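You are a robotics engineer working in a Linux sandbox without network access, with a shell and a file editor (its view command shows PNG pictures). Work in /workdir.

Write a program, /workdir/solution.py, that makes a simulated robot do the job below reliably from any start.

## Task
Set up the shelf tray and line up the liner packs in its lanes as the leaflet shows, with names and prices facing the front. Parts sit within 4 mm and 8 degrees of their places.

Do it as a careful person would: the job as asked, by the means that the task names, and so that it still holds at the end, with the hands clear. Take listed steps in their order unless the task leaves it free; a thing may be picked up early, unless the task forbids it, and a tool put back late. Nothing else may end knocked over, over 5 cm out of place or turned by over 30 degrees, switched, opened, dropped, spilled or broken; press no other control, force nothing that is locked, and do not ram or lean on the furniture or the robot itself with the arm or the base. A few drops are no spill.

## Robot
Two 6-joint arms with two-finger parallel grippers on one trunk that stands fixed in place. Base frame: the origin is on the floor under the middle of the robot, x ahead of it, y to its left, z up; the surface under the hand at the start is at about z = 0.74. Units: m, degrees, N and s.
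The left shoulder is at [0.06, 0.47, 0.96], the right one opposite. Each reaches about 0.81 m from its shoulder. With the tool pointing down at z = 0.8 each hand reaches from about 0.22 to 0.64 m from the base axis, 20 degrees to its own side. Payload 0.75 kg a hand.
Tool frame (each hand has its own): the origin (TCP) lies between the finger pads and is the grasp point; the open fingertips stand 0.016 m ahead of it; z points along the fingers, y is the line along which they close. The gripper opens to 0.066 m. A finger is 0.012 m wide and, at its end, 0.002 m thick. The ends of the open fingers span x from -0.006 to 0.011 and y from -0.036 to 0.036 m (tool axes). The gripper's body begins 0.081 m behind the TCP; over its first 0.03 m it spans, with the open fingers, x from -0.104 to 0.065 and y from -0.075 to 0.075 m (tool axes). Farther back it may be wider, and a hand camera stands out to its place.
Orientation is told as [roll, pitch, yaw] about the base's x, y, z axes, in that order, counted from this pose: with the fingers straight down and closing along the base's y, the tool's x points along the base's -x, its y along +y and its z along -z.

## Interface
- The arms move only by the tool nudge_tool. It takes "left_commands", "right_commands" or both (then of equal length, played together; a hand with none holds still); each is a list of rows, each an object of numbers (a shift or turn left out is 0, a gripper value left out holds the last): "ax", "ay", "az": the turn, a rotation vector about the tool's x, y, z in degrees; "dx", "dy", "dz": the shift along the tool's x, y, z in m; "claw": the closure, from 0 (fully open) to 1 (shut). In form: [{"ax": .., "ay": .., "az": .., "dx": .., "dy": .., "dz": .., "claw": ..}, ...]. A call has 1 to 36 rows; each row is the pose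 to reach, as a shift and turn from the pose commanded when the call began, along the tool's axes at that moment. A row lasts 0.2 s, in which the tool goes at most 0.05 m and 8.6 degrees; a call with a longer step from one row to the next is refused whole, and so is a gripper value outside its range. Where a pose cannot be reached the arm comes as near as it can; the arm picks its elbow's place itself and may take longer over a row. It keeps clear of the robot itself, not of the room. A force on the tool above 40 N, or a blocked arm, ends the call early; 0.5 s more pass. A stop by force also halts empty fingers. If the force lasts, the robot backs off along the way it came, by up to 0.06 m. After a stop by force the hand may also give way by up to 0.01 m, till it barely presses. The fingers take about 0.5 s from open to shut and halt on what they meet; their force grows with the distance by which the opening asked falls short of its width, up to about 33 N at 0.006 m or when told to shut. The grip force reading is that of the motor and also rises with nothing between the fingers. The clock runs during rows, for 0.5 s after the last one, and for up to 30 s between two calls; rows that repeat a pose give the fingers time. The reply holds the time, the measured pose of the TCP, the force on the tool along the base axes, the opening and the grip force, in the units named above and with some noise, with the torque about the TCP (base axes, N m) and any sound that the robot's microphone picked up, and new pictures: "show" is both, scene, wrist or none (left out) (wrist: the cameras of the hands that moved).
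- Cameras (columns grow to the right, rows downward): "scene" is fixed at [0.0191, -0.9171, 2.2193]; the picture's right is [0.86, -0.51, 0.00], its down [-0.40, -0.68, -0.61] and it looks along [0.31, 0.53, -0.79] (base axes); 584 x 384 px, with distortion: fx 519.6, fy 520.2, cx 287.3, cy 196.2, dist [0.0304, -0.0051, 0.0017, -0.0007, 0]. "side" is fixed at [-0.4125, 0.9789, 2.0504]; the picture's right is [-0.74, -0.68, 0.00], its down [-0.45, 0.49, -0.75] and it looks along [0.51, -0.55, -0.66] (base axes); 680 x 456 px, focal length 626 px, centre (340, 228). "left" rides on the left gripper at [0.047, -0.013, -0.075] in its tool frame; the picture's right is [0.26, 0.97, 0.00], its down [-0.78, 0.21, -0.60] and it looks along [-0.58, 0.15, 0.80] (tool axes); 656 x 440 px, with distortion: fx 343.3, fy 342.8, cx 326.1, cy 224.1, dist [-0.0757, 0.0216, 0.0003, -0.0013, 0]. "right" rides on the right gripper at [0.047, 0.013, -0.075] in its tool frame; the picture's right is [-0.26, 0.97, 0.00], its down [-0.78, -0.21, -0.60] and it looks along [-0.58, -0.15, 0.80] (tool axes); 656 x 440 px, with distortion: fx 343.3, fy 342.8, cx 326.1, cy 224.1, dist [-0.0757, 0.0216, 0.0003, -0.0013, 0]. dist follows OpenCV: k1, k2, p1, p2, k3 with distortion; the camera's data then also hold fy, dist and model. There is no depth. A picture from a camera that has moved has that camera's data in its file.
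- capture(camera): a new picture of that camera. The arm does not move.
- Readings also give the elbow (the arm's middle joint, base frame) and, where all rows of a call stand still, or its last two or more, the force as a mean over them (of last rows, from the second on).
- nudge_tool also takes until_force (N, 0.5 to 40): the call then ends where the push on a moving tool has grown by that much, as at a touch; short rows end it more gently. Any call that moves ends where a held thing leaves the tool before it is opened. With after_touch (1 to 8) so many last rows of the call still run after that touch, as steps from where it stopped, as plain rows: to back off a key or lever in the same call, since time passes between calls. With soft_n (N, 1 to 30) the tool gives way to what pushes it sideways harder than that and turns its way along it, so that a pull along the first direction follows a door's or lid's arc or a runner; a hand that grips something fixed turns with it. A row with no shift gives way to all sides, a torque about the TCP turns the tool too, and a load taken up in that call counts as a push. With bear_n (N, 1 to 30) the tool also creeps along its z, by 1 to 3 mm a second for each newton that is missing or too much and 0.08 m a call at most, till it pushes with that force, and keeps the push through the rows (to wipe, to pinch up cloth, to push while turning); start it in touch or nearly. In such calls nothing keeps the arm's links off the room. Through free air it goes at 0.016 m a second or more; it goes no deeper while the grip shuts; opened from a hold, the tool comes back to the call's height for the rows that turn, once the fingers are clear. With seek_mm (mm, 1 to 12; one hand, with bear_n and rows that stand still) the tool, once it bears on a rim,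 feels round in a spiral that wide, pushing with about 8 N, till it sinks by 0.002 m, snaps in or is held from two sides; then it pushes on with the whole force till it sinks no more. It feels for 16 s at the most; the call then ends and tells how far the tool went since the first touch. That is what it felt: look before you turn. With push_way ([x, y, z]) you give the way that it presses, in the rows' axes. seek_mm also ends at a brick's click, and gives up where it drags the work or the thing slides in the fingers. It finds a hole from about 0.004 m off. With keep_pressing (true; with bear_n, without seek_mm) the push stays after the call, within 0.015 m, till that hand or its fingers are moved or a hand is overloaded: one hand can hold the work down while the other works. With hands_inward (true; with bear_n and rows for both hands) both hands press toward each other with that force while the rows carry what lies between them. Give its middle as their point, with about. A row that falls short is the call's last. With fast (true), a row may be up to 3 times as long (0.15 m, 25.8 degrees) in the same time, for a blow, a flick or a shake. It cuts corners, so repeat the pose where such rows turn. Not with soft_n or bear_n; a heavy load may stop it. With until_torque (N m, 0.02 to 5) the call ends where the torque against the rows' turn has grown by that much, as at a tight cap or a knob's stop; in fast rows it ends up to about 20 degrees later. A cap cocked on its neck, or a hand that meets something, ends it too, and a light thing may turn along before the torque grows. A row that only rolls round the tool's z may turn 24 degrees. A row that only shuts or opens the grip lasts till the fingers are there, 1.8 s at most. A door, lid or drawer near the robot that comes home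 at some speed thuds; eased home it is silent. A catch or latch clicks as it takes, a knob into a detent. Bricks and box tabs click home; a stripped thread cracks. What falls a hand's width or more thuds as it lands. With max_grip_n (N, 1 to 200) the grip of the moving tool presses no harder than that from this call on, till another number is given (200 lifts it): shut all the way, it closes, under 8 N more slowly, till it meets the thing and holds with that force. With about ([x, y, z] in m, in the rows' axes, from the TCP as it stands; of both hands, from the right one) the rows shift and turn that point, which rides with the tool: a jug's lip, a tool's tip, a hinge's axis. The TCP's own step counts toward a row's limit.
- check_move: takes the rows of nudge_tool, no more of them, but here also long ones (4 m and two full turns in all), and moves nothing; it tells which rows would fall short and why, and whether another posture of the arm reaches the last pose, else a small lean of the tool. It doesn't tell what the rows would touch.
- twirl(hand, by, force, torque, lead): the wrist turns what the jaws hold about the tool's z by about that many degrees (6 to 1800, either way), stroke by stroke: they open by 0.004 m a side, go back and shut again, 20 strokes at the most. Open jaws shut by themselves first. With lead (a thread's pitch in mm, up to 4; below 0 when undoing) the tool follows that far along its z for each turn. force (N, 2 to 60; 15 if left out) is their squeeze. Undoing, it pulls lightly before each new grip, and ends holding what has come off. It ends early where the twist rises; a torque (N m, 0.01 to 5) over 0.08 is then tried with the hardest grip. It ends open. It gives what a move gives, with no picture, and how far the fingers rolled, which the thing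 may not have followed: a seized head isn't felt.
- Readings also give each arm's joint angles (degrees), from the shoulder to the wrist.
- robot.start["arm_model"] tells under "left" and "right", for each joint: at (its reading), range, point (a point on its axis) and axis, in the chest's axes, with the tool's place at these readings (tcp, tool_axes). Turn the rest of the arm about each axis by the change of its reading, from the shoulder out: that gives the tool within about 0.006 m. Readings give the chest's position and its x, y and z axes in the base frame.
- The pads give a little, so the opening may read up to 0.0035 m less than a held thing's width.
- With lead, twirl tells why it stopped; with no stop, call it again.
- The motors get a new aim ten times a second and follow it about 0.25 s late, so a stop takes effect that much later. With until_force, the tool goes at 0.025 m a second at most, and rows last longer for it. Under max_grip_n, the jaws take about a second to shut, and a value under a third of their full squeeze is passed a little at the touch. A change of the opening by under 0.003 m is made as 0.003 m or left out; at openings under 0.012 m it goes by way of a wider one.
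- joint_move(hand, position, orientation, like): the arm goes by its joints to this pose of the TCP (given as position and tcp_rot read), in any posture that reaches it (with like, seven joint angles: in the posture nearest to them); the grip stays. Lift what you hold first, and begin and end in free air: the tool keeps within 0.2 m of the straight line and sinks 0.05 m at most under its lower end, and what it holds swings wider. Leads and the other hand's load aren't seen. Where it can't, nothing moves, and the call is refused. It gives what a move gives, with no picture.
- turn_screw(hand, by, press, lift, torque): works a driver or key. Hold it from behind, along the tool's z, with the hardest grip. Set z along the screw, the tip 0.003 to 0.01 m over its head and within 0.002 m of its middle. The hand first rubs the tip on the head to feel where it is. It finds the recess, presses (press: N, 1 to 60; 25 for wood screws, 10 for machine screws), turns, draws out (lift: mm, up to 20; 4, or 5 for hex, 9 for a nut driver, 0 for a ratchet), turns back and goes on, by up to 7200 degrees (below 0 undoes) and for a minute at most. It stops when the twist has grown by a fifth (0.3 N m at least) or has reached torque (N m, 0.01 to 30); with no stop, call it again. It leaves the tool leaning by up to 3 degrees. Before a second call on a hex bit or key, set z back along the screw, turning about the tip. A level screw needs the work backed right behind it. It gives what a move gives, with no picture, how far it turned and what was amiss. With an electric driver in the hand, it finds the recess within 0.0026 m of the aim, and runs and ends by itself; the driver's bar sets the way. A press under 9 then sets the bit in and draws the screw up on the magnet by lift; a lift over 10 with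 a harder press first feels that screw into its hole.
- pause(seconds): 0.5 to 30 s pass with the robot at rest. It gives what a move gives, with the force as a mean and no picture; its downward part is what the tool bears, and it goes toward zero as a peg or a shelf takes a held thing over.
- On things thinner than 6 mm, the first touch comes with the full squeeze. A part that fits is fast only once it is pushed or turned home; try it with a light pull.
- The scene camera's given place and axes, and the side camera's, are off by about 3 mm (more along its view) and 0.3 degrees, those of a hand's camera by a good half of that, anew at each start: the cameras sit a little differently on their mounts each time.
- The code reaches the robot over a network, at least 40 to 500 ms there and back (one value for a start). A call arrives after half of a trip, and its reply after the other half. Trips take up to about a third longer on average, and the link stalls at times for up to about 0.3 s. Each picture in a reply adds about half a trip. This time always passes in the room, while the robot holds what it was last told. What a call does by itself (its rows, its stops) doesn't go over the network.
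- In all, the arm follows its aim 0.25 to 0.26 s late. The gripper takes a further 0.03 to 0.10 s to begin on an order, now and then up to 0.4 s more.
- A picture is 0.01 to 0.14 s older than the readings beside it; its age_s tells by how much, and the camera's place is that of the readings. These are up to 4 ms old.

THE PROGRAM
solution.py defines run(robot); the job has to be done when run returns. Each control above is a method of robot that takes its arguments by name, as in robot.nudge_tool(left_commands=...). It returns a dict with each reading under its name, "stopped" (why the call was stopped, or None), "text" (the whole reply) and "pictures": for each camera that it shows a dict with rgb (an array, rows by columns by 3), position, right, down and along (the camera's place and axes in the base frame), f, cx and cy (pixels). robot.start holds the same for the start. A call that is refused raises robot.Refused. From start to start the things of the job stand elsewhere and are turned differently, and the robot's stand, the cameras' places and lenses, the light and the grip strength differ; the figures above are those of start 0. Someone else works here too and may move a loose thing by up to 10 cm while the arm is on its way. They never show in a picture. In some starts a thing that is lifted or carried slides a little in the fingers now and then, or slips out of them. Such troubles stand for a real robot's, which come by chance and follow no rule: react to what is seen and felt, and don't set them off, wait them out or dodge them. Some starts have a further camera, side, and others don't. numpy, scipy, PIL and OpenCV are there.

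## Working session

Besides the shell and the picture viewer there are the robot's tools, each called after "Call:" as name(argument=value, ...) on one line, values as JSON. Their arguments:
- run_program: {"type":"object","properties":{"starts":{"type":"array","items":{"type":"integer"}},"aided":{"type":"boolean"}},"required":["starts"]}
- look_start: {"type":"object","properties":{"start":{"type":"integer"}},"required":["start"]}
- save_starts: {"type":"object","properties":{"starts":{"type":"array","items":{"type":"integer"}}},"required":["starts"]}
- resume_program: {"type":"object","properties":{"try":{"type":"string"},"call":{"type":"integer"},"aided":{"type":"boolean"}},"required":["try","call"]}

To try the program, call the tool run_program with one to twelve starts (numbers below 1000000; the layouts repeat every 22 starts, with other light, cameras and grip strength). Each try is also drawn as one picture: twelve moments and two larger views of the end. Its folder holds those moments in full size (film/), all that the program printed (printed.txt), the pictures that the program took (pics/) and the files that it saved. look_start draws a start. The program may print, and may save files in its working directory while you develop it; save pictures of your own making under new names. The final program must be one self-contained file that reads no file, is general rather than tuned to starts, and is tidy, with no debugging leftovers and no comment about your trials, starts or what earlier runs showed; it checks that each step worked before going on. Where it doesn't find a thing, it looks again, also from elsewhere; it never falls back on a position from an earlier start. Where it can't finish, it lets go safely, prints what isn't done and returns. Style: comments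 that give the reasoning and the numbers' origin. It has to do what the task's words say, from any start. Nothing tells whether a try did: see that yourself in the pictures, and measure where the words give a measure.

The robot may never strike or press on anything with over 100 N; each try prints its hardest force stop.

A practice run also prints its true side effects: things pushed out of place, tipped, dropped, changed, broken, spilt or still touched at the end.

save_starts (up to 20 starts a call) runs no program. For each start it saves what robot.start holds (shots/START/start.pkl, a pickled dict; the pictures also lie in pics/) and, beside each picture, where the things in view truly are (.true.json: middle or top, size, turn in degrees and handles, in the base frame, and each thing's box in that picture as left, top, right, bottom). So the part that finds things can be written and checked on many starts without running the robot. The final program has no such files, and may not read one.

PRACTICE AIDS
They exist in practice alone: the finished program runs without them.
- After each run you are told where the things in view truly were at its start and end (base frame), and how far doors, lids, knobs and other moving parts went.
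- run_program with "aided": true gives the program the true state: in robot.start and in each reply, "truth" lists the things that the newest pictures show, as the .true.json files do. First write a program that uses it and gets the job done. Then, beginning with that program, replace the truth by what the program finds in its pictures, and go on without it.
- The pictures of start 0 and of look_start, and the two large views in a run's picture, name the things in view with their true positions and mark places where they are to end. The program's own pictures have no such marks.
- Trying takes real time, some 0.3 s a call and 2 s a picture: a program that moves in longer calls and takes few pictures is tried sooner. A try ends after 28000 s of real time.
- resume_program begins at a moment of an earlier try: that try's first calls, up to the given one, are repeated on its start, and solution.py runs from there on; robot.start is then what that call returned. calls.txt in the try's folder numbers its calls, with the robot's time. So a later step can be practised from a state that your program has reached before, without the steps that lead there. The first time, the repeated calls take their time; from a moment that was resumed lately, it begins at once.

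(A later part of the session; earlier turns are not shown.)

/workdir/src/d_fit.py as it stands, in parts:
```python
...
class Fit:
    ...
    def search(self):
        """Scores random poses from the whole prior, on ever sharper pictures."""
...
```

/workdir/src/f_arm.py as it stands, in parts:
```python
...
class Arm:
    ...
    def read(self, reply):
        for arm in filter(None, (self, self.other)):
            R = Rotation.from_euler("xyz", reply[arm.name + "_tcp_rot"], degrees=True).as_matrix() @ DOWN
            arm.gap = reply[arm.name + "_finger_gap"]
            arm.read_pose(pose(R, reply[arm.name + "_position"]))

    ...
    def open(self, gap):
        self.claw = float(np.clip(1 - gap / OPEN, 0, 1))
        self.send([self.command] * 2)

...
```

Call:
run_program(starts=[10,12,13,14,15,16], aided=true)

```text
start 10: the program ran to its end; ended at 1977 s after 876 calls; force stops 0; side effects: none; picture: runs/030_start10/film.png
truly, at the start (base frame, m): lane divider middle [0.588, -0.11, 0.769], turned -90.0 degrees; lane divider middle [0.588, -0.16, 0.769], turned -90.0 degrees; lane divider middle [0.588, -0.21, 0.769], turned -90.0 degrees; tall back plate middle [0.588, -0.264, 0.783], turned 0.0 degrees; low front fence middle [0.588, -0.32, 0.767], turned 0.0 degrees; plain liner pack middle [0.658, 0.425, 0.778], turned -86.0 degrees; plain liner pack middle [0.658, 0.215, 0.778], turned -86.0 degrees; plain liner pack middle [0.562, 0.307, 0.778], turned -103.0 degrees; plain liner pack middle [0.432, 0.328, 0.778], turned -132.0 degrees; price ticket middle [0.418, -0.26, 0.766], turned -90.0 degrees; rose liner pack middle [0.658, 0.32, 0.778], turned -96.0 degrees; rose liner pack middle [0.553, 0.425, 0.778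], turned -92.0 degrees; rose liner pack middle [0.553, 0.215, 0.778], turned -91.0 degrees; rose liner pack middle [0.466, 0.226, 0.778], turned 121.0 degrees; price ticket middle [0.418, -0.15, 0.766], turned -90.0 degrees
truly, at the end (base frame, m): lane divider middle [0.561, 0.05, 0.775], turned -90.0 degrees; lane divider middle [0.561, 0.137, 0.775], turned -90.0 degrees; lane divider middle [0.559, -0.038, 0.775], turned -90.0 degrees; tall back plate middle [0.69, 0.048, 0.789], turned 90.0 degrees; low front fence middle [0.433, 0.05, 0.773], turned 90.0 degrees; plain liner pack middle [0.531, 0.092, 0.784], turned -90.0 degrees; plain liner pack middle [0.472, 0.093, 0.784], turned -90.0 degrees; plain liner pack middle [0.649, 0.093, 0.784], turned -90.0 degrees; plain liner pack middle [0.59, 0.093, 0.784], turned -90.0 degrees; price ticket middle [0.418, 0.093, 0.772], turned -90.0 degrees; rose liner pack middle [0.472, 0.006, 0.784], turned -90.0 degrees; rose liner pack middle [0.648, 0.004, 0.784], turned -91.0 degrees; rose liner pack middle [0.531, 0.004, 0.784], turned -90.0 degrees; rose liner pack middle [0.589, 0.004, 0.784], turned -90.0 degrees; price ticket middle [0.417, 0.006, 0.772], turned -90.0 degrees; security tag middle [0.248, -0.64, 0.75], turned -110.0 degrees
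et[413,93,753,-90]  true-est [ 5.2 -0.1  0.5] yaw -90.0 tilt 5
[825]   released plain ticket[414,92,753,-90] true-est [3.3 0.7 0.5] yaw -90.0 tilt 5
[825] DONE plain ticket [ 0.4  2.1  0.1 -2.5 -0.  -0. ] TRUE [0.2 1.8 0.5] yaw -90.0 tilt 5 t 1865.3
[825] grasp R rose ticket[414,-151,748,-90] tip [ 0.  0. 22.] tilt -12 lean 0 cam 0.2
[837]  put at [-136.8  -44.2    5.5] tip [ 0.7  0.  21. ] tilt -12 lean -0 cam 0.2
[846]     fit rose ticket BAD 0.77 n=10 moved [ 0.  -0.2 -0.2 -0.  -0.3  0. ] sd [1.8 0.8 1.6 1.1 1.9 0.5]
[846]     fit rose ticket BAD 0.79 n=11 moved [ 1.3 -0.  -0.3  0.  -2.6  0. ] sd [3.6 1.1 3.4 1.1 5.6 0.5]
[846]    measure l False rose ticket[414,6,755,-90] held true-est [ 3.4  1.4 -0.1] yaw -90.0 tilt 0
[850]   released rose ticket[413,5,753,-90] true-est [3.8 0.7 0.5] yaw -90.0 tilt 0
[850] DONE rose ticket [-0.2  0.2  0.2 -1.  -0.   0. ] TRUE [-1.2  0.8  0.5] yaw -90.0 tilt 0 t 1923.7
[875] INSPECT back plate True [-0.2 -1.8  0.4  2.7  0.1  0. ] TRUE [ 1.  -0.9  0.5] yaw 90.0 tilt 0
[875] INSPECT divider True [ 0.7  2.   0.5 -2.4 -0.1  0.2] TRUE [ 0.  -0.4  0.5] yaw -90.0 tilt 0
[875] INSPECT divider True [ 0.9 -1.8  0.2  1.8  0.1  0. ] TRUE [0.  1.  0.5] yaw -90.0 tilt 0
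[875] INSPECT divider True [ 0.6 -0.9 -0.3 -1.7  0.1 -0. ] TRUE [-2.   1.4  0.5] yaw -90.0 tilt 0
[875] INSPECT plain pack True [-0.1 -0.2 -0.2 -0.1  0.   0.1] TRUE [ 0.2 -1.   1. ] yaw -90.0 tilt 0
[875] INSPECT plain pack True [-0.7 -0.7 -0.1 -0.  -0.  -0.1] TRUE [ 0.2 -0.8  1. ] yaw -90.0 tilt 0
[875] INSPECT plain pack True [ 1.4  0.3 -0.3 -0.1 -0.   0.3] TRUE [ 1.2 -0.6  1. ] yaw -90.0 tilt 0
[875] INSPECT plain pack True [ 0.8 -0.6 -0.4 -0.1 -0.   0.4] TRUE [ 0.2 -0.4  1. ] yaw -90.0 tilt 0
[875] INSPECT rose pack True [ 0.2 -2.2 -0.4  0.  -0.   0.3] TRUE [ 0.8 -2.   1. ] yaw -91.0 tilt 0
[875] INSPECT rose pack True [ 0.5 -1.4 -0.4 -0.1 -0.   0.7] TRUE [ 0.8 -1.8  1. ] yaw -90.0 tilt 0
[875] INSPECT rose pack True [ 1.3 -0.4 -0.5 -0.1 -0.  -0.2] TRUE [ 0.8 -0.6  1. ] yaw -90.0 tilt 0
[875] INSPECT rose pack True [-1.1 -0.3 -0.5 -0.2  0.   0.3] TRUE [-1.2 -0.4  1. ] yaw -90.0 tilt 0
[875] INSPECT fence True [ 0.2 -1.5 -0.1  5.4  0.  -0.1] TRUE [-1.   2.   0.5] yaw 90.0 tilt 5
[875] INSPECT plain ticket True [ 1.2  2.7 -0.2 -0.7 -0.  -0.2] TRUE [0.2 1.8 0.5] yaw -90.0 tilt 5
[875] INSPECT rose ticket True [-1.3 -1.1 -0.2  3.1 -0.1  0.1] TRUE [-1.2  0.8  0.5] yaw -90.0 tilt 0
[875] FREE HANDS after None
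All parts are in their places.
calls 876 time 1977.1 cpu 73

start 12: the program ran to its end; ended at 1969 s after 832 calls; force stops 0; side effects: none; picture: runs/030_start12/film.png
truly, at the start (base frame, m): lane divider middle [0.588, -0.11, 0.769], turned -90.0 degrees; lane divider middle [0.588, -0.16, 0.769], turned -90.0 degrees; lane divider middle [0.588, -0.21, 0.769], turned -90.0 degrees; tall back plate middle [0.588, -0.263, 0.783], turned 0.0 degrees; low front fence middle [0.588, -0.32, 0.767], turned 0.0 degrees; plain liner pack middle [0.658, 0.425, 0.778], turned -86.0 degrees; plain liner pack middle [0.658, 0.215, 0.778], turned -86.0 degrees; plain liner pack middle [0.553, 0.32, 0.778], turned -90.0 degrees; plain liner pack middle [0.448, 0.32, 0.778], turned -93.0 degrees; price ticket middle [0.418, -0.26, 0.766], turned -90.0 degrees; rose liner pack middle [0.658, 0.32, 0.778], turned -96.0 degrees; rose liner pack middle [0.563, 0.443, 0.778], turned -48.0 degrees; rose liner pack middle [0.553, 0.215, 0.778], turned -91.0 degrees; rose liner pack middle [0.448, 0.215, 0.778], turned -96.0 degrees; price ticket middle [0.418, -0.15, 0.766], turned -90.0 degrees; shelf tray middle [0.55, 0.05, 0.757], turned -90.0 degrees
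truly, at the end (base frame, m): lane divider middle [0.56, 0.137, 0.775], turned -90.0 degrees; lane divider middle [0.559, 0.049, 0.775], turned -90.0 degrees; lane divider middle [0.559, -0.039, 0.775], turned -90.0 degrees; tall back plate middle [0.689, 0.048, 0.789], turned 90.0 degrees; low front fence middle [0.432, 0.05, 0.773], turned 90.0 degrees; plain liner pack middle [0.529, 0.093, 0.784], turned -90.0 degrees; plain liner pack middle [0.471, 0.091, 0.784], turned -90.0 degrees; plain liner pack middle [0.648, 0.092, 0.784], turned -90.0 degrees; plain liner pack middle [0.589, 0.093, 0.784], turned -90.0 degrees; price ticket middle [0.415, 0.093, 0.772], turned -90.0 degrees; rose liner pack middle [0.471, 0.005, 0.784], turned -90.0 degrees; rose liner pack middle [0.59, 0.005, 0.784], turned -90.0 degrees; rose liner pack middle [0.648, 0.005, 0.784], turned -90.0 degrees; rose liner pack middle [0.529, 0.004, 0.784], turned -90.0 degrees; price ticket middle [0.416, 0.006, 0.772], turned -90.0 degrees; security tag middle [0.248, -0.64, 0.75], turned -110.0 degrees
3,-90]  true-est [ 9.1 -1.7  0.5] yaw -90.0 tilt 3
[782]   released plain ticket[405,94,753,-90] true-est [10.5 -1.5  0.5] yaw -90.0 tilt 3
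[782] DONE plain ticket [-0.2 -1.  -0.1  0.8 -0.  -0. ] TRUE [ 0.2 -0.2  0.5] yaw -90.0 tilt 3 t 1854.4
[782] grasp R rose ticket[410,-149,748,-90] tip [ 0.  0. 22.] tilt -12 lean 0 cam 0.2
[792]  put at [-136.8  -44.2    5.5] tip [-0.9  0.  23.2] tilt -12 lean -0 cam 0.2
[802]     fit rose ticket BAD 0.79 n=11 moved [ 0.2 -0.1  0.2 -0.2 -0.2 -0. ] sd [1.8 0.8 1.6 1.1 1.9 0.5]
[802]     fit rose ticket BAD 0.73 n=11 moved [ 2.2 -0.   1.5 -0.2 -4.2 -0. ] sd [3.4 1.1 3.2 1.1 5.5 0.5]
[802]    measure l False rose ticket[406,6,756,-90] held true-est [ 9.7 -0.2 -0. ] yaw -90.0 tilt 0
[806]   released rose ticket[406,6,754,-90] true-est [9.3 0.2 0.5] yaw -90.0 tilt 3
[806] DONE rose ticket [ 0.4  0.8 -0.2 -3.1 -0.1 -0.1] TRUE [-1.2  0.8  0.5] yaw -90.0 tilt 3 t 1912.0
[831] INSPECT back plate True [-0.  -2.7  0.2  3.6  0.2 -0. ] TRUE [ 1.  -0.9  0.5] yaw 90.0 tilt 0
[831] INSPECT divider True [ 1.2  1.1 -0.5  1.9  0.   0.2] TRUE [ 0.  -0.4  0.5] yaw -90.0 tilt 0
[831] INSPECT divider True [-0.5  0.3 -0.1 -5.2 -0.   0.1] TRUE [-1.   0.   0.5] yaw -90.0 tilt 0
[831] INSPECT divider True [ 1.3 -0.2  0.4 -2.  -0.   0. ] TRUE [-1.   0.4  0.5] yaw -90.0 tilt 0
[831] INSPECT plain pack True [ 0.9 -0.9 -0.5 -0.1 -0.1  0.5] TRUE [ 1.2 -1.   1. ] yaw -90.0 tilt 0
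[831] INSPECT plain pack True [ 0.2 -1.2 -0.4 -0.  -0.   0.2] TRUE [ 0.2 -0.8  1. ] yaw -90.0 tilt 0
[831] INSPECT plain pack True [ 0.1 -1.8 -0.  -0.  -0.   0.5] TRUE [ 0.2 -1.6  1. ] yaw -90.0 tilt 0
[831] INSPECT plain pack True [ 2.1 -0.   0.  -0.  -0.1  0.3] TRUE [ 2.2 -0.4  1. ] yaw -90.0 tilt 0
[831] INSPECT rose pack True [-1.  -0.9 -0.1  0.  -0.   0.6] TRUE [-0.2 -1.   1. ] yaw -90.0 tilt 0
[831] INSPECT rose pack True [-1.1  0.  -0.3 -0.   0.   0.6] TRUE [-0.2  0.2  1. ] yaw -90.0 tilt 0
[831] INSPECT rose pack True [ 0.5 -0.8 -0.4 -0.  -0.  -0. ] TRUE [ 0.8 -1.6  1. ] yaw -90.0 tilt 0
[831] INSPECT rose pack True [ 0.1 -0.3 -0.5 -0.1 -0.   0.6] TRUE [-0.2 -0.4  1. ] yaw -90.0 tilt 0
[831] INSPECT fence True [ 0.9 -1.7 -0.5  4.5  0.1 -0.1] TRUE [-1.   2.   0.5] yaw 90.0 tilt 5
[831] INSPECT plain ticket True [-0.2 -1.  -0.8  0.2 -0.1 -0.2] TRUE [ 0.2 -0.2  0.5] yaw -90.0 tilt 3
[831] INSPECT rose ticket True [-0.2  0.1 -0.6  1.7 -0.1  0. ] TRUE [-1.2  0.8  0.5] yaw -90.0 tilt 3
[831] FREE HANDS after None
All parts are in their places.
calls 832 time 1968.5 cpu 68

start 13: the program ran to its end; ended at 2305 s after 854 calls; force stops 0; side effects: none; picture: runs/030_start13/film.png
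truly, at the start (base frame, m): lane divider middle [0.588, -0.11, 0.769], turned -90.0 degrees; lane divider middle [0.588, -0.16, 0.769], turned -90.0 degrees; lane divider middle [0.588, -0.21, 0.769], turned -90.0 degrees; tall back plate middle [0.588, -0.264, 0.783], turned 0.0 degrees; low front fence middle [0.588, -0.32, 0.767], turned 0.0 degrees; plain liner pack middle [0.658, 0.425, 0.778], turned -86.0 degrees; plain liner pack middle [0.643, 0.215, 0.778], turned 58.0 degrees; plain liner pack middle [0.553, 0.32, 0.778], turned -90.0 degrees; plain liner pack middle [0.448, 0.32, 0.778], turned -93.0 degrees; price ticket middle [0.418, -0.26, 0.766], turned -90.0 degrees; rose liner pack middle [0.658, 0.32, 0.778], turned -96.0 degrees; rose liner pack middle [0.549, 0.443, 0.778], turned 172.0 degrees; rose liner pack middle [0.553, 0.215, 0.778], turned -91.0 degrees; rose liner pack middle [0.448, 0.215, 0.778], turned -96.0 degrees; price ticket middle [0.418, -0.15, 0.766], turned -90.0 degrees; shelf tray middle [0.55, 0.05, 0.757], turned -90.0 degrees
truly, at the end (base frame, m): lane divider middle [0.558, 0.051, 0.775], turned -90.0 degrees; lane divider middle [0.558, 0.139, 0.775], turned -90.0 degrees; lane divider middle [0.559, -0.039, 0.775], turned -90.0 degrees; tall back plate middle [0.687, 0.05, 0.789], turned 90.0 degrees; low front fence middle [0.43, 0.051, 0.773], turned 90.0 degrees; plain liner pack middle [0.528, 0.094, 0.784], turned -90.0 degrees; plain liner pack middle [0.468, 0.093, 0.784], turned -89.0 degrees; plain liner pack middle [0.645, 0.095, 0.784], turned -90.0 degrees; plain liner pack middle [0.587, 0.093, 0.784], turned -90.0 degrees; price ticket middle [0.414, 0.093, 0.772], turned -90.0 degrees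; rose liner pack middle [0.47, 0.006, 0.784], turned -88.0 degrees; rose liner pack middle [0.53, 0.005, 0.784], turned -89.0 degrees; rose liner pack middle [0.645, 0.006, 0.784], turned -89.0 degrees; rose liner pack middle [0.586, 0.006, 0.784], turned -90.0 degrees; price ticket middle [0.415, 0.007, 0.772], turned -90.0 degrees; security tag middle [0.248, -0.64, 0.75], turned -110.0 degrees
5,753,-90]  true-est [ 9.1 -2.2  0.5] yaw -90.0 tilt 0
[806]   released plain ticket[405,95,753,-90] true-est [ 9.  -1.6  0.5] yaw -90.0 tilt 0
[806] DONE plain ticket [ 0.4  0.3 -0.4 -0.2 -0.  -0. ] TRUE [ 2.2 -0.2  0.5] yaw -90.0 tilt 0 t 2175.4
[806] grasp R rose ticket[409,-151,748,-90] tip [ 0.  0. 22.] tilt -12 lean 0 cam 0.2
[816]  put at [-136.8  -44.2    5.5] tip [-0.2 -0.  22.1] tilt -12 lean 0 cam 0.2
[824]     fit rose ticket BAD 0.77 n=10 moved [-0.  -0.1 -0.1  0.1 -0.1  0. ] sd [1.8 0.8 1.6 1.1 1.9 0.5]
[824]     fit rose ticket BAD 0.77 n=10 moved [ 0.8  0.   0.1  0.  -1.8  0. ] sd [3.7 1.1 3.4 1.2 6.3 0.5]
[824]    measure l False rose ticket[407,7,754,-90] held true-est [ 7.4 -0.2 -0.2] yaw -90.0 tilt 0
[828]   released rose ticket[406,7,754,-90] true-est [ 8.5 -0.5  0.5] yaw -90.0 tilt 0
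[828] DONE rose ticket [-0.1  0.8 -0.3 -1.  -0.1 -0. ] TRUE [-0.2  0.8  0.5] yaw -90.0 tilt 0 t 2238.4
[853] INSPECT back plate True [-0.3 -0.2  0.3  0.4  0.  -0. ] TRUE [ 1.  -1.9  0.5] yaw 90.0 tilt 0
[853] INSPECT divider True [ 0.8  0.3  0.4  1.6 -0.1  0.2] TRUE [-1.  -0.4  0.5] yaw -90.0 tilt 0
[853] INSPECT divider True [ 0.5 -0.5  0.1 -1.7  0.   0.1] TRUE [-1.   0.   0.5] yaw -90.0 tilt 0
[853] INSPECT divider True [-0.1 -2.2 -0.3  2.9 -0.   0. ] TRUE [ 0.  -1.6  0.5] yaw -90.0 tilt 5
[853] INSPECT plain pack True [ 0.  -1.9 -0.5 -0.1  0.   0.5] TRUE [ 0.2 -3.   1. ] yaw -90.0 tilt 0
[853] INSPECT plain pack True [ 1.9 -1.  -0.2 -0.   0.1 -0.1] TRUE [ 2.2 -1.8  1. ] yaw -90.0 tilt 0
[853] INSPECT plain pack True [ 0.1 -1.3  0.1 -0.1 -0.   0.2] TRUE [ 1.2 -1.6  1. ] yaw -90.0 tilt 0
[853] INSPECT plain pack True [ 1.3 -1.5 -0.2 -0.1 -0.1  0.9] TRUE [ 2.2 -2.4  1. ] yaw -89.0 tilt 0
[853] INSPECT rose pack True [ 0.8 -2.1 -0.6 -0.2 -0.   1. ] TRUE [ 0.8 -3.   1. ] yaw -89.0 tilt 0
[853] INSPECT rose pack True [ 0.5 -1.7 -0.5 -0.  -0.1  0.3] TRUE [ 0.8 -2.8  1. ] yaw -90.0 tilt 0
[853] INSPECT rose pack True [ 1.5  1.7 -0.6 -0.1 -0.   0.4] TRUE [1.8 0.4 1. ] yaw -89.0 tilt 0
[853] INSPECT rose pack True [-0.5  0.8 -0.6 -0.1  0.1  1.6] TRUE [ 0.8 -0.4  1. ] yaw -88.0 tilt 0
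[853] INSPECT fence True [ 0.8 -1.4 -0.3  5.3  0.1 -0. ] TRUE [0.  1.  0.5] yaw 90.0 tilt 5
[853] INSPECT plain ticket True [ 1.3  0.3 -0.5 -0.5 -0.1 -0.1] TRUE [ 2.2 -0.2  0.5] yaw -90.0 tilt 0
[853] INSPECT rose ticket True [-1.3 -0.8 -0.5  3.7 -0.1  0.1] TRUE [-0.2  0.8  0.5] yaw -90.0 tilt 0
[853] FREE HANDS after None
All parts are in their places.
calls 854 time 2304.6 cpu 74

start 14: the program ran to its end; ended at 2252 s after 934 calls; force stops 0; side effects: none; picture: runs/030_start14/film.png
truly, at the start (base frame, m): lane divider middle [0.588, -0.11, 0.769], turned -90.0 degrees; lane divider middle [0.588, -0.16, 0.769], turned -90.0 degrees; lane divider middle [0.588, -0.21, 0.769], turned -90.0 degrees; tall back plate middle [0.588, -0.264, 0.783], turned 0.0 degrees; low front fence middle [0.588, -0.32, 0.767], turned 0.0 degrees; plain liner pack middle [0.658, 0.425, 0.778], turned -86.0 degrees; plain liner pack middle [0.658, 0.215, 0.778], turned -86.0 degrees; plain liner pack middle [0.553, 0.32, 0.778], turned -90.0 degrees; plain liner pack middle [0.448, 0.32, 0.778], turned -93.0 degrees; price ticket middle [0.418, -0.26, 0.766], turned -90.0 degrees; rose liner pack middle [0.639, 0.338, 0.778], turned -174.0 degrees; rose liner pack middle [0.553, 0.425, 0.778], turned -92.0 degrees; rose liner pack middle [0.543, 0.198, 0.778], turned 169.0 degrees; rose liner pack middle [0.448, 0.215, 0.778], turned -96.0 degrees; price ticket middle [0.418, -0.15, 0.766], turned -90.0 degrees; shelf tray middle [0.55, 0.05, 0.757], turned -90.0 degrees
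truly, at the end (base frame, m): lane divider middle [0.562, 0.052, 0.775], turned -90.0 degrees; lane divider middle [0.561, -0.037, 0.775], turned -90.0 degrees; lane divider middle [0.562, 0.138, 0.775], turned -90.0 degrees; tall back plate middle [0.691, 0.049, 0.789], turned 90.0 degrees; low front fence middle [0.433, 0.052, 0.773], turned 90.0 degrees; plain liner pack middle [0.592, 0.095, 0.784], turned -90.0 degrees; plain liner pack middle [0.532, 0.095, 0.784], turned -90.0 degrees; plain liner pack middle [0.65, 0.094, 0.784], turned -90.0 degrees; plain liner pack middle [0.474, 0.096, 0.784], turned -90.0 degrees; price ticket middle [0.418, 0.095, 0.772], turned -90.0 degrees; rose liner pack middle [0.474, 0.008, 0.784], turned -90.0 degrees; rose liner pack middle [0.649, 0.006, 0.784], turned -91.0 degrees; rose liner pack middle [0.53, 0.006, 0.784], turned -90.0 degrees; rose liner pack middle [0.591, 0.006, 0.784], turned -90.0 degrees; price ticket middle [0.417, 0.008, 0.772], turned -90.0 degrees; security tag middle [0.248, -0.64, 0.75], turned -110.0 degrees
875]    measure r False plain ticket[414,92,753,-90]  true-est [4.5 3.1 0.5] yaw -90.0 tilt 0
[877]   released plain ticket[414,91,753,-90] true-est [4.  3.7 0.5] yaw -90.0 tilt 0
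[877] DONE plain ticket [ 0.3  0.4 -0.2 -0.5 -0.  -0.1] TRUE [0.2 0.8 0.5] yaw -90.0 tilt 0 t 2119.3
[877] grasp R rose ticket[415,-153,748,-90] tip [ 0.  0. 22.] tilt -12 lean 0 cam 0.2
[887]  put at [-136.8  -44.2    5.5] tip [ 0.9 -0.  22.3] tilt -12 lean -0 cam 0.2
[904]     fit rose ticket BAD 0.00 n=0 moved [0. 0. 0. 0. 0. 0.] sd [2.2 1.3 2.  1.2 2.  0.5]
[904]     fit rose ticket BAD 0.00 n=0 moved [0. 0. 0. 0. 0. 0.] sd [ 7.5  1.3  6.   1.2 10.   0.5]
[904]    measure l False rose ticket[414,5,754,-90] held true-est [3.3 3.3 0.2] yaw -90.0 tilt 0
[908]   released rose ticket[414,4,753,-90] true-est [3.  3.5 0.5] yaw -90.0 tilt 0
[908] DONE rose ticket [-0.5  0.4 -0.  -0.5 -0.1 -0.1] TRUE [-1.2 -0.2  0.5] yaw -90.0 tilt 0 t 2192.0
[933] INSPECT back plate True [-0.3 -0.3  0.1  0.9  0.1  0.1] TRUE [ 2.  -0.9  0.5] yaw 90.0 tilt 0
[933] INSPECT divider True [1.1 0.3 0.5 1.4 0.  0.2] TRUE [ 0.  -1.4  0.5] yaw -90.0 tilt 0
[933] INSPECT divider True [ 0.3 -2.1  0.1  3.3  0.1 -0. ] TRUE [0.  1.  0.5] yaw -90.0 tilt 3
[933] INSPECT divider True [ 0.7 -2.   0.4  3.5  0.1 -0. ] TRUE [-1.   0.4  0.5] yaw -90.0 tilt 0
[933] INSPECT plain pack True [-0.3 -0.5 -0.3 -0.  -0.1  0.5] TRUE [ 1.2 -1.   1. ] yaw -90.0 tilt 0
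[933] INSPECT plain pack True [-1.  -0.2  0.3  0.1 -0.1 -0.2] TRUE [0.2 0.2 1. ] yaw -90.0 tilt 0
[933] INSPECT plain pack True [ 0.  -0.7  0.5  0.   0.   0. ] TRUE [ 0.2 -0.6  1. ] yaw -90.0 tilt 0
[933] INSPECT plain pack True [-0.9  0.7  0.2 -0.1 -0.1  0.5] TRUE [-0.8  0.6  1. ] yaw -90.0 tilt 0
[933] INSPECT rose pack True [-1.1 -1.5  0.3 -0.  -0.   0.5] TRUE [ 0.8 -2.   1. ] yaw -91.0 tilt 0
[933] INSPECT rose pack True [ 0.1 -0.2 -0.3 -0.1 -0.1  0.1] TRUE [ 0.8 -0.8  1. ] yaw -90.0 tilt 0
[933] INSPECT rose pack True [ 1.  -0.6 -0.4 -0.1 -0.1  0.3] TRUE [ 0.8 -2.6  1. ] yaw -90.0 tilt 0
[933] INSPECT rose pack True [-0.8  1.4 -0.7 -0.1 -0.1 -0.1] TRUE [-1.2  0.6  1. ] yaw -90.0 tilt 0
[933] INSPECT fence True [ 0.9 -1.4 -0.4  5.   0.1 -0.1] TRUE [-1.   1.   0.5] yaw 90.0 tilt 5
[933] INSPECT plain ticket True [ 1.1  0.5 -0.6 -0.2 -0.1 -0.2] TRUE [0.2 0.8 0.5] yaw -90.0 tilt 0
[933] INSPECT rose ticket True [-1.9 -0.9 -0.4  3.3 -0.2  0.1] TRUE [-1.2 -0.2  0.5] yaw -90.0 tilt 0
[933] FREE HANDS after None
All parts are in their places.
calls 934 time 2252.0 cpu 107

start 15: the program ran to its end; ended at 1879 s after 817 calls; force stops 0; side effects: none; picture: runs/030_start15/film.png
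truly, at the start (base frame, m): lane divider middle [0.588, -0.11, 0.769], turned -90.0 degrees; lane divider middle [0.588, -0.16, 0.769], turned -90.0 degrees; lane divider middle [0.588, -0.21, 0.769], turned -90.0 degrees; tall back plate middle [0.588, -0.264, 0.783], turned 0.0 degrees; low front fence middle [0.588, -0.32, 0.767], turned 0.0 degrees; plain liner pack middle [0.658, 0.425, 0.778], turned -86.0 degrees; plain liner pack middle [0.658, 0.215, 0.778], turned -86.0 degrees; plain liner pack middle [0.553, 0.32, 0.778], turned -90.0 degrees; plain liner pack middle [0.448, 0.32, 0.778], turned -93.0 degrees; price ticket middle [0.418, -0.26, 0.766], turned -90.0 degrees; rose liner pack middle [0.658, 0.32, 0.778], turned -96.0 degrees; rose liner pack middle [0.553, 0.425, 0.778], turned -92.0 degrees; rose liner pack middle [0.572, 0.224, 0.778], turned 176.0 degrees; rose liner pack middle [0.448, 0.215, 0.778], turned -96.0 degrees; price ticket middle [0.418, -0.15, 0.766], turned -90.0 degrees; shelf tray middle [0.55, 0.05, 0.757], turned -90.0 degrees
truly, at the end (base frame, m): lane divider middle [0.56, 0.053, 0.775], turned -90.0 degrees; lane divider middle [0.559, -0.035, 0.775], turned -90.0 degrees; lane divider middle [0.559, 0.142, 0.775], turned -90.0 degrees; tall back plate middle [0.688, 0.053, 0.789], turned 90.0 degrees; low front fence middle [0.431, 0.053, 0.773], turned 90.0 degrees; plain liner pack middle [0.529, 0.097, 0.784], turned -89.0 degrees; plain liner pack middle [0.471, 0.096, 0.784], turned -89.0 degrees; plain liner pack middle [0.588, 0.099, 0.784], turned -89.0 degrees; plain liner pack middle [0.647, 0.098, 0.784], turned -89.0 degrees; price ticket middle [0.415, 0.096, 0.772], turned -90.0 degrees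; rose liner pack middle [0.471, 0.009, 0.784], turned -90.0 degrees; rose liner pack middle [0.589, 0.008, 0.784], turned -90.0 degrees; rose liner pack middle [0.646, 0.008, 0.784], turned -90.0 degrees; rose liner pack middle [0.529, 0.007, 0.784], turned -90.0 degrees; price ticket middle [0.416, 0.009, 0.772], turned -90.0 degrees; security tag middle [0.248, -0.64, 0.75], turned -110.0 degrees
moved [0. 0. 0. 0. 0. 0.] sd [2.2 1.3 2.  1.2 2.  0.5]
[743]     fit plain ticket BAD 0.00 n=0 moved [0. 0. 0. 0. 0. 0.] sd [ 7.4  1.3  6.   1.2 10.   0.5]
[743]    measure r False plain ticket[425,103,754,-90] held true-est [-10.   -7.    0.1] yaw -90.0 tilt 1
[747]   released plain ticket[425,103,753,-90] true-est [-9.6 -7.4  0.5] yaw -90.0 tilt 0
[747] DONE plain ticket [ 0.5  0.1  0.1 -0.2 -0.  -0.1] TRUE [1.2 0.8 0.5] yaw -90.0 tilt 0 t 1734.3
[747] grasp R rose ticket[426,-145,748,-90] tip [ 0.  0. 22.] tilt -12 lean 0 cam 0.2
[757]  put at [-136.8  -44.2    5.5] tip [ 0.8  0.  21.7] tilt -12 lean -0 cam 0.2
[787]     fit rose ticket BAD 0.79 n=11 moved [-0.  -0.1 -0.2 -0.  -0.3  0. ] sd [1.8 0.8 1.6 1.1 1.9 0.5]
[791]   released rose ticket[425,16,754,-90] true-est [-9.7 -6.8  0.5] yaw -90.0 tilt 3
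[791] DONE rose ticket [ 0.3  1.1  0.5 -2.  -0.2 -0. ] TRUE [-0.2  0.8  0.5] yaw -90.0 tilt 3 t 1825.9
[816] INSPECT back plate True [-0.3 -0.1  0.3  1.   0.1 -0. ] TRUE [-0.  -1.9  0.5] yaw 90.0 tilt 0
[816] INSPECT divider True [ 0.6  2.2  0.6 -2.8 -0.1  0.1] TRUE [-1.   0.6  0.5] yaw -90.0 tilt 5
[816] INSPECT divider True [-0.3 -0.  -0.1 -1.2 -0.1  0.1] TRUE [0.  0.  0.5] yaw -90.0 tilt 0
[816] INSPECT divider True [ 0.8 -0.3  0.4 -1.5 -0.  -0.1] TRUE [-1.   0.4  0.5] yaw -90.0 tilt 0
[816] INSPECT plain pack True [-0.2 -1.8 -0.2 -0.2 -0.1  1. ] TRUE [-0.8 -2.   1. ] yaw -89.0 tilt 0
[816] INSPECT plain pack True [-1.6 -0.7 -0.1 -0.1 -0.1  0. ] TRUE [-1.8 -1.8  1. ] yaw -89.0 tilt 0
[816] INSPECT plain pack True [ 0.2 -0.1  0.1 -0.  -0.   0.4] TRUE [ 0.2 -1.6  1. ] yaw -89.0 tilt 0
[816] INSPECT plain pack True [ 1.   0.1 -0.3 -0.1 -0.1  0.4] TRUE [ 1.2 -0.4  1. ] yaw -89.0 tilt 0
[816] INSPECT rose pack True [ 0.8 -2.3 -0.4 -0.1 -0.1  0.9] TRUE [ 0.8 -3.   1. ] yaw -90.0 tilt 0
[816] INSPECT rose pack True [-0.2 -0.3 -0.2 -0.1 -0.   0.4] TRUE [ 0.8 -0.8  1. ] yaw -90.0 tilt 0
[816] INSPECT rose pack True [ 1.6 -1.3 -0.3 -0.1 -0.1  0.3] TRUE [ 1.8 -1.6  1. ] yaw -90.0 tilt 0
[816] INSPECT rose pack True [-0.9  0.  -0.3 -0.1 -0.   0.3] TRUE [-0.2 -0.4  1. ] yaw -90.0 tilt 0
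[816] INSPECT fence True [ 0.5 -1.2 -0.   4.3  0.1 -0.1] TRUE [0.  1.  0.5] yaw 90.0 tilt 5
[816] INSPECT plain ticket True [ 1.   0.1 -0.  -0.1 -0.2 -0.2] TRUE [ 1.2 -0.2  0.5] yaw -90.0 tilt 0
[816] INSPECT rose ticket True [-0.4 -0.   0.1  1.3 -0.2 -0. ] TRUE [-0.2  0.8  0.5] yaw -90.0 tilt 3
[816] FREE HANDS after None
All parts are in their places.
calls 817 time 1878.5 cpu 63

start 16: the program ran to its end; ended at 2443 s after 1046 calls; force stops 1, the hardest at 40 N; side effects: none; picture: runs/030_start16/film.png
truly, at the start (base frame, m): lane divider middle [0.588, -0.11, 0.769], turned -90.0 degrees; lane divider middle [0.588, -0.16, 0.769], turned -90.0 degrees; lane divider middle [0.588, -0.21, 0.769], turned -90.0 degrees; tall back plate middle [0.588, -0.264, 0.783], turned 0.0 degrees; low front fence middle [0.588, -0.32, 0.767], turned 0.0 degrees; plain liner pack middle [0.658, 0.425, 0.778], turned -86.0 degrees; plain liner pack middle [0.658, 0.215, 0.778], turned -86.0 degrees; plain liner pack middle [0.535, 0.329, 0.778], turned 11.0 degrees; plain liner pack middle [0.448, 0.32, 0.778], turned -93.0 degrees; price ticket middle [0.418, -0.26, 0.766], turned -90.0 degrees; rose liner pack middle [0.658, 0.32, 0.778], turned -96.0 degrees; rose liner pack middle [0.553, 0.425, 0.778], turned -92.0 degrees; rose liner pack middle [0.551, 0.241, 0.778], turned -7.0 degrees; rose liner pack middle [0.447, 0.226, 0.778], turned -104.0 degrees; price ticket middle [0.418, -0.15, 0.766], turned -90.0 degrees
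truly, at the end (base frame, m): lane divider middle [0.556, 0.139, 0.775], turned 90.0 degrees; lane divider middle [0.556, 0.05, 0.775], turned -90.0 degrees; lane divider middle [0.557, -0.038, 0.775], turned -90.0 degrees; tall back plate middle [0.686, 0.049, 0.789], turned 90.0 degrees; low front fence middle [0.429, 0.05, 0.773], turned 90.0 degrees; plain liner pack middle [0.526, 0.094, 0.784], turned -90.0 degrees; plain liner pack middle [0.467, 0.095, 0.784], turned -89.0 degrees; plain liner pack middle [0.586, 0.094, 0.784], turned -90.0 degrees; plain liner pack middle [0.644, 0.092, 0.784], turned -89.0 degrees; price ticket middle [0.413, 0.093, 0.772], turned -90.0 degrees; rose liner pack middle [0.469, 0.005, 0.784], turned -90.0 degrees; rose liner pack middle [0.586, 0.005, 0.784], turned -90.0 degrees; rose liner pack middle [0.645, 0.004, 0.784], turned -90.0 degrees; rose liner pack middle [0.527, 0.004, 0.784], turned -90.0 degrees; price ticket middle [0.413, 0.007, 0.772], turned -90.0 degrees; security tag middle [0.248, -0.64, 0.75], turned -110.0 degrees
m 0.2
[1005]  put at [-136.8  -44.2    5.5] tip [ 0.5  0.  21.2] tilt -12 lean -0 cam 0.2
[1014]     fit rose ticket BAD 0.75 n=9 moved [ 0.1 -0.2 -0.1  0.  -0.2  0. ] sd [1.8 0.8 1.6 1.1 1.9 0.5]
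[1014]     fit rose ticket BAD 0.64 n=7 moved [ 1.  -0.1  0.1 -0.  -1.1  0. ] sd [4.1 1.1 3.3 1.2 7.6 0.5]
[1014]    measure l False rose ticket[417,8,755,-90] held true-est [-4.2 -0.8 -0.6] yaw -90.0 tilt 0
[1018]     fit rose ticket BAD 1.00 n=10 moved [-0.4  0.3 -0.  -0.5 -0.  -0.1] sd [1.3 1.1 0.5 2.5 0.2 0.5]
[1018]     fit rose ticket BAD 1.00 n=11 moved [-0.3  0.3 -0.3 -0.5 -0.3 -0.1] sd [1.8 1.1 2.  2.4 3.8 0.5]
[1018]    measure l False rose ticket[416,7,753,-90]  true-est [-3.2  0.   0.5] yaw -90.0 tilt 0
[1020]   released rose ticket[416,7,753,-90] true-est [-3.3 -0.4  0.5] yaw -90.0 tilt 0
[1020] DONE rose ticket [-0.5  0.2  0.2 -1.  -0.1 -0.1] TRUE [-1.2  0.8  0.5] yaw -90.0 tilt 0 t 2386.6
[1045] INSPECT back plate True [-0.3 -1.2  0.4  2.1  0.1  0.1] TRUE [ 1.  -0.9  0.5] yaw 90.0 tilt 0
[1045] INSPECT divider True [-1.  -1.9  0.4  2.8  0.   0.1] TRUE [-1.   0.6  0.5] yaw 90.0 tilt 5
[1045] INSPECT divider True [ 0.3 -0.4  0.2 -1.8  0.1  0. ] TRUE [-1.   0.   0.5] yaw -90.0 tilt 0
[1045] INSPECT divider True [ 1.  -1.8  0.2  1.9  0.1 -0. ] TRUE [0.  0.4 0.5] yaw -90.0 tilt 0
[1045] INSPECT plain pack True [ 1.7 -1.9 -0.4 -0.1 -0.1  0.7] TRUE [ 2.2 -2.   1. ] yaw -89.0 tilt 0
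[1045] INSPECT plain pack True [-0.5 -0.8 -0.1 -0.1 -0.1 -0.5] TRUE [ 0.2 -0.8  1. ] yaw -90.0 tilt 0
[1045] INSPECT plain pack True [ 0.1 -1.9 -0.1 -0.  -0.1  0.2] TRUE [ 0.2 -1.6  1. ] yaw -90.0 tilt 0
[1045] INSPECT plain pack True [-1.1 -1.3 -0.  -0.1 -0.1  0.6] TRUE [-0.8 -1.4  1. ] yaw -89.0 tilt 0
[1045] INSPECT rose pack True [ 1.1 -0.8 -0.1 -0.1 -0.1  0.1] TRUE [ 1.8 -1.   1. ] yaw -90.0 tilt 0
[1045] INSPECT rose pack True [ 0.  -1.2  0.1 -0.1 -0.1  0.3] TRUE [ 0.8 -0.8  1. ] yaw -90.0 tilt 0
[1045] INSPECT rose pack True [ 1.  -0.5  0.2 -0.1 -0.1 -0.1] TRUE [ 1.8 -0.6  1. ] yaw -90.0 tilt 0
[1045] INSPECT rose pack True [ 0.   0.9  0.1 -0.1 -0.   0.1] TRUE [0.8 0.6 1. ] yaw -90.0 tilt 0
[1045] INSPECT fence True [ 0.5 -1.3  0.2  5.   0.1 -0.1] TRUE [0.  2.  0.5] yaw 90.0 tilt 5
[1045] INSPECT plain ticket True [ 1.2  0.1 -0.2 -0.3 -0.1 -0.2] TRUE [1.2 0.8 0.5] yaw -90.0 tilt 0
[1045] INSPECT rose ticket True [-1.8 -1.1 -0.2  3.5 -0.2 -0.1] TRUE [-1.2  0.8  0.5] yaw -90.0 tilt 0
[1045] FREE HANDS after None
All parts are in their places.
calls 1046 time 2442.7 cpu 90
```

```bash
cd /workdir && cat > dev/t70.py <<'EOF'
import re,sys,glob,numpy as np
np.set_printoptions(precision=2,suppress=True)
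def nums(s): return np.array(re.findall(r'-?\d+\.?\d*',s),float)
D=[];I1=[];I2=[]
for f in sum([sorted(glob.glob(f'/workdir/runs/{a}*/printed.txt')) for a in sys.argv[1:]],[]):
    L=open(f).read().split('\n')
    get=lambda key:[np.r_[nums(m[1])[:2],nums(m[2])[:2]] for l in L if key in l and 'pack' in l and (m:=re.search(r'pack (?:True |False )?\[(.*?)\] TRUE \[(.*?)\]',l))]
    d,i=get('DONE'),get('INSPECT')
    if len(d)==8 and len(i)==16: D.append(d);I1.append(i[:8]);I2.append(i[8:])
    print(f.split('/')[3],len(d),len(i),'slides',sum('] slide' in l for l in L),'puts',sum('put at' in l for l in L),[l[:70] for l in L if 'FORGET' in l or 'FREE HANDS after S' in l or '!!' in l or 'picked False' in l])
for n,A in (('done',D),('insp1',I1),('insp2',I2)):
    A=np.array(A);print(n,'mean',A.mean((0,1)),'sd',A.std((0,1)),'true-meas sd',(A[...,2:]-A[...,:2]).std((0,1)))
    print('  meas y',A[...,1].mean(0),'\n  true y',A[...,3].mean(0),'\n  meas x',A[...,0].mean(0),'\n  true x',A[...,2].mean(0))
EOF
python3 dev/t70.py 030 028_start7
```

```text
030_start10 8 16 slides 0 puts 18 ['  !! call 314 stopped: stopped in row 8 (left hand): the held thing le', '[314] FORGET plain pack[557,308,832,-103] held', '[328]   picked False gap 65.7', '[336] FORGET plain pack[537,332,748,-110] ', '[336]   picked False gap 65.7']
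030_start12 8 16 slides 1 puts 18 []
030_start13 8 16 slides 1 puts 19 ['[620] FORGET rose pack[649,323,748,-97] ', '[620]   picked False gap 66.0']
030_start14 8 16 slides 2 puts 19 ['[287]   picked False gap 66.0', '[295] FORGET plain pack[444,318,748,-93] ', '[295]   picked False gap 66.0', '[448] FORGET rose pack[637,336,748,-173] ', '[448] FORGET rose pack[444,212,748,-97] ', '[448] FORGET rose pack[549,424,748,-91] ', '[448] FORGET plain pack[736,118,747,119] ', '[448] FORGET rose pack[540,195,748,169] ', "[448] FREE HANDS after Stuck('the plain pack is out of reach')"]
030_start15 8 16 slides 1 puts 19 ['[394] FORGET plain pack[667,223,747,-85] ', '[394]   picked False gap 66.1']
030_start16 8 16 slides 3 puts 21 ['  !! call 256 stopped: stopped in row 10 (right hand): the force on th', '[277] FREE HANDS after Stuck("the divider doesn\'t go down")', '  !! call 516 stopped: stopped in row 7 (left hand): the held thing le', '[516] FORGET rose pack[550,245,829,-6] held', '[556] FORGET plain pack[660,221,748,-84] ', '[556]   picked False gap 65.9', '[570] FORGET plain pack[660,218,748,-82] ', '[570]   picked False gap 65.9', '[584] FORGET plain pack[660,217,748,-81] ', '[584]   picked False gap 65.9']
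028_start7 8 16 slides 0 puts 21 ['[284] FREE HANDS after Stuck("the divider doesn\'t go down")', '  !! call 320 stopped: stopped in row 11 (right hand): the force on th', '[345] FREE HANDS after Stuck("the divider doesn\'t go down")', '[430]   picked False gap 66.0', '[438] FORGET plain pack[553,321,748,-90] ', '[438]   picked False gap 66.0']
done mean [ 0.28 -0.25  0.43 -0.61] sd [0.93 0.6  1.1  1.99] true-meas sd [0.59 1.92]
  meas y [-0.11  0.29 -0.57  0.   -0.49  0.09 -0.51 -0.66] 
  true y [-0.43  0.06 -0.31 -0.97 -2.71 -0.09 -0.6   0.17] 
  meas x [ 0.4  -0.21  0.23  0.16  0.37  0.61  1.1  -0.39] 
  true x [ 0.49 -0.37  0.34  0.2   0.94  0.66  1.37 -0.2 ]
insp1 mean [ 0.39 -0.48  0.43 -0.25] sd [0.93 0.8  1.09 0.86] true-meas sd [0.63 0.59]
  meas y [-0.7  -0.09 -0.83 -0.21 -0.74 -0.26 -0.51 -0.53] 
  true y [-0.57 -0.09 -0.46  0.17 -0.86 -0.09 -0.31  0.17] 
  meas x [ 0.23  0.09  0.3   0.19  0.91  0.66  1.11 -0.34] 
  true x [ 0.49 -0.23  0.34  0.2   0.8   0.66  1.37 -0.2 ]
insp2 mean [ 0.11 -0.74  0.62 -1.06] sd [0.93 0.88 0.99 0.94] true-meas sd [0.64 0.55]
  meas y [-1.19 -0.71 -0.97 -0.37 -1.7  -0.76 -0.37  0.19] 
  true y [-1.57 -0.8  -1.17 -0.54 -2.   -1.09 -1.03 -0.26] 
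  meas x [ 0.39 -0.19  0.31  0.39 -0.03 -0.09  0.84 -0.76] 
  true x [ 1.06  0.49  0.63  0.63  0.8   0.66  1.09 -0.34]
```

```bash
cd /workdir && s() { awk -v a=$2 -v b=$3 '{ if (match($0,/^\[[0-9]+\]/)) n=substr($0,2,RLENGTH-2)+0; if (n>=a && n<=b) print }' runs/$1/printed.txt | cut -c1-190; echo; }; s 030_start16 200 330; s 030_start16 505 612; s 028_start7 240 390
```

```text
[209]  put at [ 8.  88.4  5.5] tip [ 0.6 -0.  21.4] tilt 6 lean 0 cam 0.1
[226]   released divider[440,140,754,-180] true-est [-3.6 -3.1  0.4] yaw 90.0 tilt 5
[226] DONE divider [-1.  -1.9  0.4  2.8  0.   0.1] TRUE [0.  0.6 0.5] yaw 90.0 tilt 5 t 592.4
[226] grasp R divider[592,-158,748,1] tip [-36.8   0.   22. ] tilt 30 lean -0 cam 0.5
[237]  put at [8.  0.  5.5] tip [-37.3  -0.   21.7] tilt 30 lean 0 cam 0.5
  !! call 256 stopped: stopped in row 10 (right hand): the force on the tool passed its limit at 40 N (the readings are from after the stop); the commanded pose is now the measured one
[277] FREE HANDS after Stuck("the divider doesn't go down")
[277]  put at [ 161.7 -210.    -0. ] tip [-36.5   0.4  22.9] tilt 33 lean -2 cam 0.5
[300]   released divider[595,-160,748,0] true-est [-4.9 -0.2  0. ] yaw -90.0 tilt 5
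[300] grasp R divider[595,-160,748,0] tip [-73.5   0.   22. ] tilt 24 lean -0 cam 0.4
[312]  put at [8.  0.  5.5] tip [-73.9   0.   21.6] tilt 24 lean 0 cam 0.4

[516] FORGET rose pack[550,245,829,-6] held
[522] survey -> 15 missing []
[522] grasp L rose pack[585,225,748,-6] tip [ 0.  0. 39.] tilt 12 lean 0 cam -0.2
[532]  put at [  2.  299.1  -0.2] tip [-1.7 -0.  41.5] tilt 12 lean 0 cam -0.2
[546]   released rose pack[434,350,748,0] true-est [-1.2 -2.8  0.4] yaw -1.0 tilt 0
[546] grasp L plain pack[661,218,748,-85] tip [ 0.   0.  28.2] tilt 12 lean 24 cam -0.2
[556] FORGET plain pack[660,221,748,-84] 
[556]   picked False gap 65.9
[560] survey -> 15 missing []
[560] grasp L plain pack[661,216,748,-84] tip [ 0.   0.  28.2] tilt 6 lean 25 cam -0.1
[570] FORGET plain pack[660,218,748,-82] 
[570]   picked False gap 65.9
[574] survey -> 15 missing []
[574] grasp L plain pack[660,215,748,-84] tip [ 0.   0.  28.2] tilt 12 lean 24 cam -0.2
[584] FORGET plain pack[660,217,748,-81] 
[584]   picked False gap 65.9
[588] survey -> 15 missing []
[588] grasp L plain pack[661,214,748,-78] tip [ 0.   0.  32.4] tilt 18 lean -14 cam 0.3
[599]  put at [-86.6  44.2   5.5] tip [-0.3 -0.  32.7] tilt 18 lean -11 cam 0.3
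[601]     fit tray BAD 1.00 n=19 moved [-0.3 -0.   0.1 -0.   0.  -0. ] sd [0.3 1.  0.4 0.1 0.1 0.3]
[601]     fit tray BAD 0.65 n=11 moved [ 8.6  0.  -0.   0.  -0.   0.2] sd [0.9 5.  0.4 0.1 0.1 1.1]
[601]     fit tray BAD 0.47 n=19 moved [ 1.6 55.3  0.  -0.  -0.  -1.3] sd [0.4 0.5 0.3 0.1 0.1 0.2]

[284] FREE HANDS after Stuck("the divider doesn't go down")
[284]  put at [ 155.9 -211.7    0.1] tip [-35.7   0.7  21.3] tilt 24 lean -2 cam 0.4
[302]   released divider[588,-161,748,0] true-est [ 1.1 -0.2  0. ] yaw -90.0 tilt 5
[302] grasp R divider[588,-161,748,0] tip [-36.8   0.   22. ] tilt 24 lean -0 cam 0.4
[313]  put at [ 8.  -0.   5.5] tip [-37.4  -0.   21.7] tilt 24 lean 0 cam 0.4
  !! call 320 stopped: stopped in row 11 (right hand): the force on the tool passed its limit at 40 N (the readings are from after the stop); the commanded pose is now the measured one
[345] FREE HANDS after Stuck("the divider doesn't go down")
[345]  put at [ 156.7 -210.1   -0.1] tip [-37.2   1.3  21. ] tilt 21 lean -2 cam 0.4
[368]   released divider[591,-162,748,0] true-est [1.2 1.1 0. ] yaw -90.0 tilt 0
[368] grasp R divider[591,-162,748,0] tip [-73.5   0.   22. ] tilt 24 lean -0 cam 0.4
[379]  put at [8.  0.  5.5] tip [-73.1  -0.   20.2] tilt 24 lean 0 cam 0.4
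```

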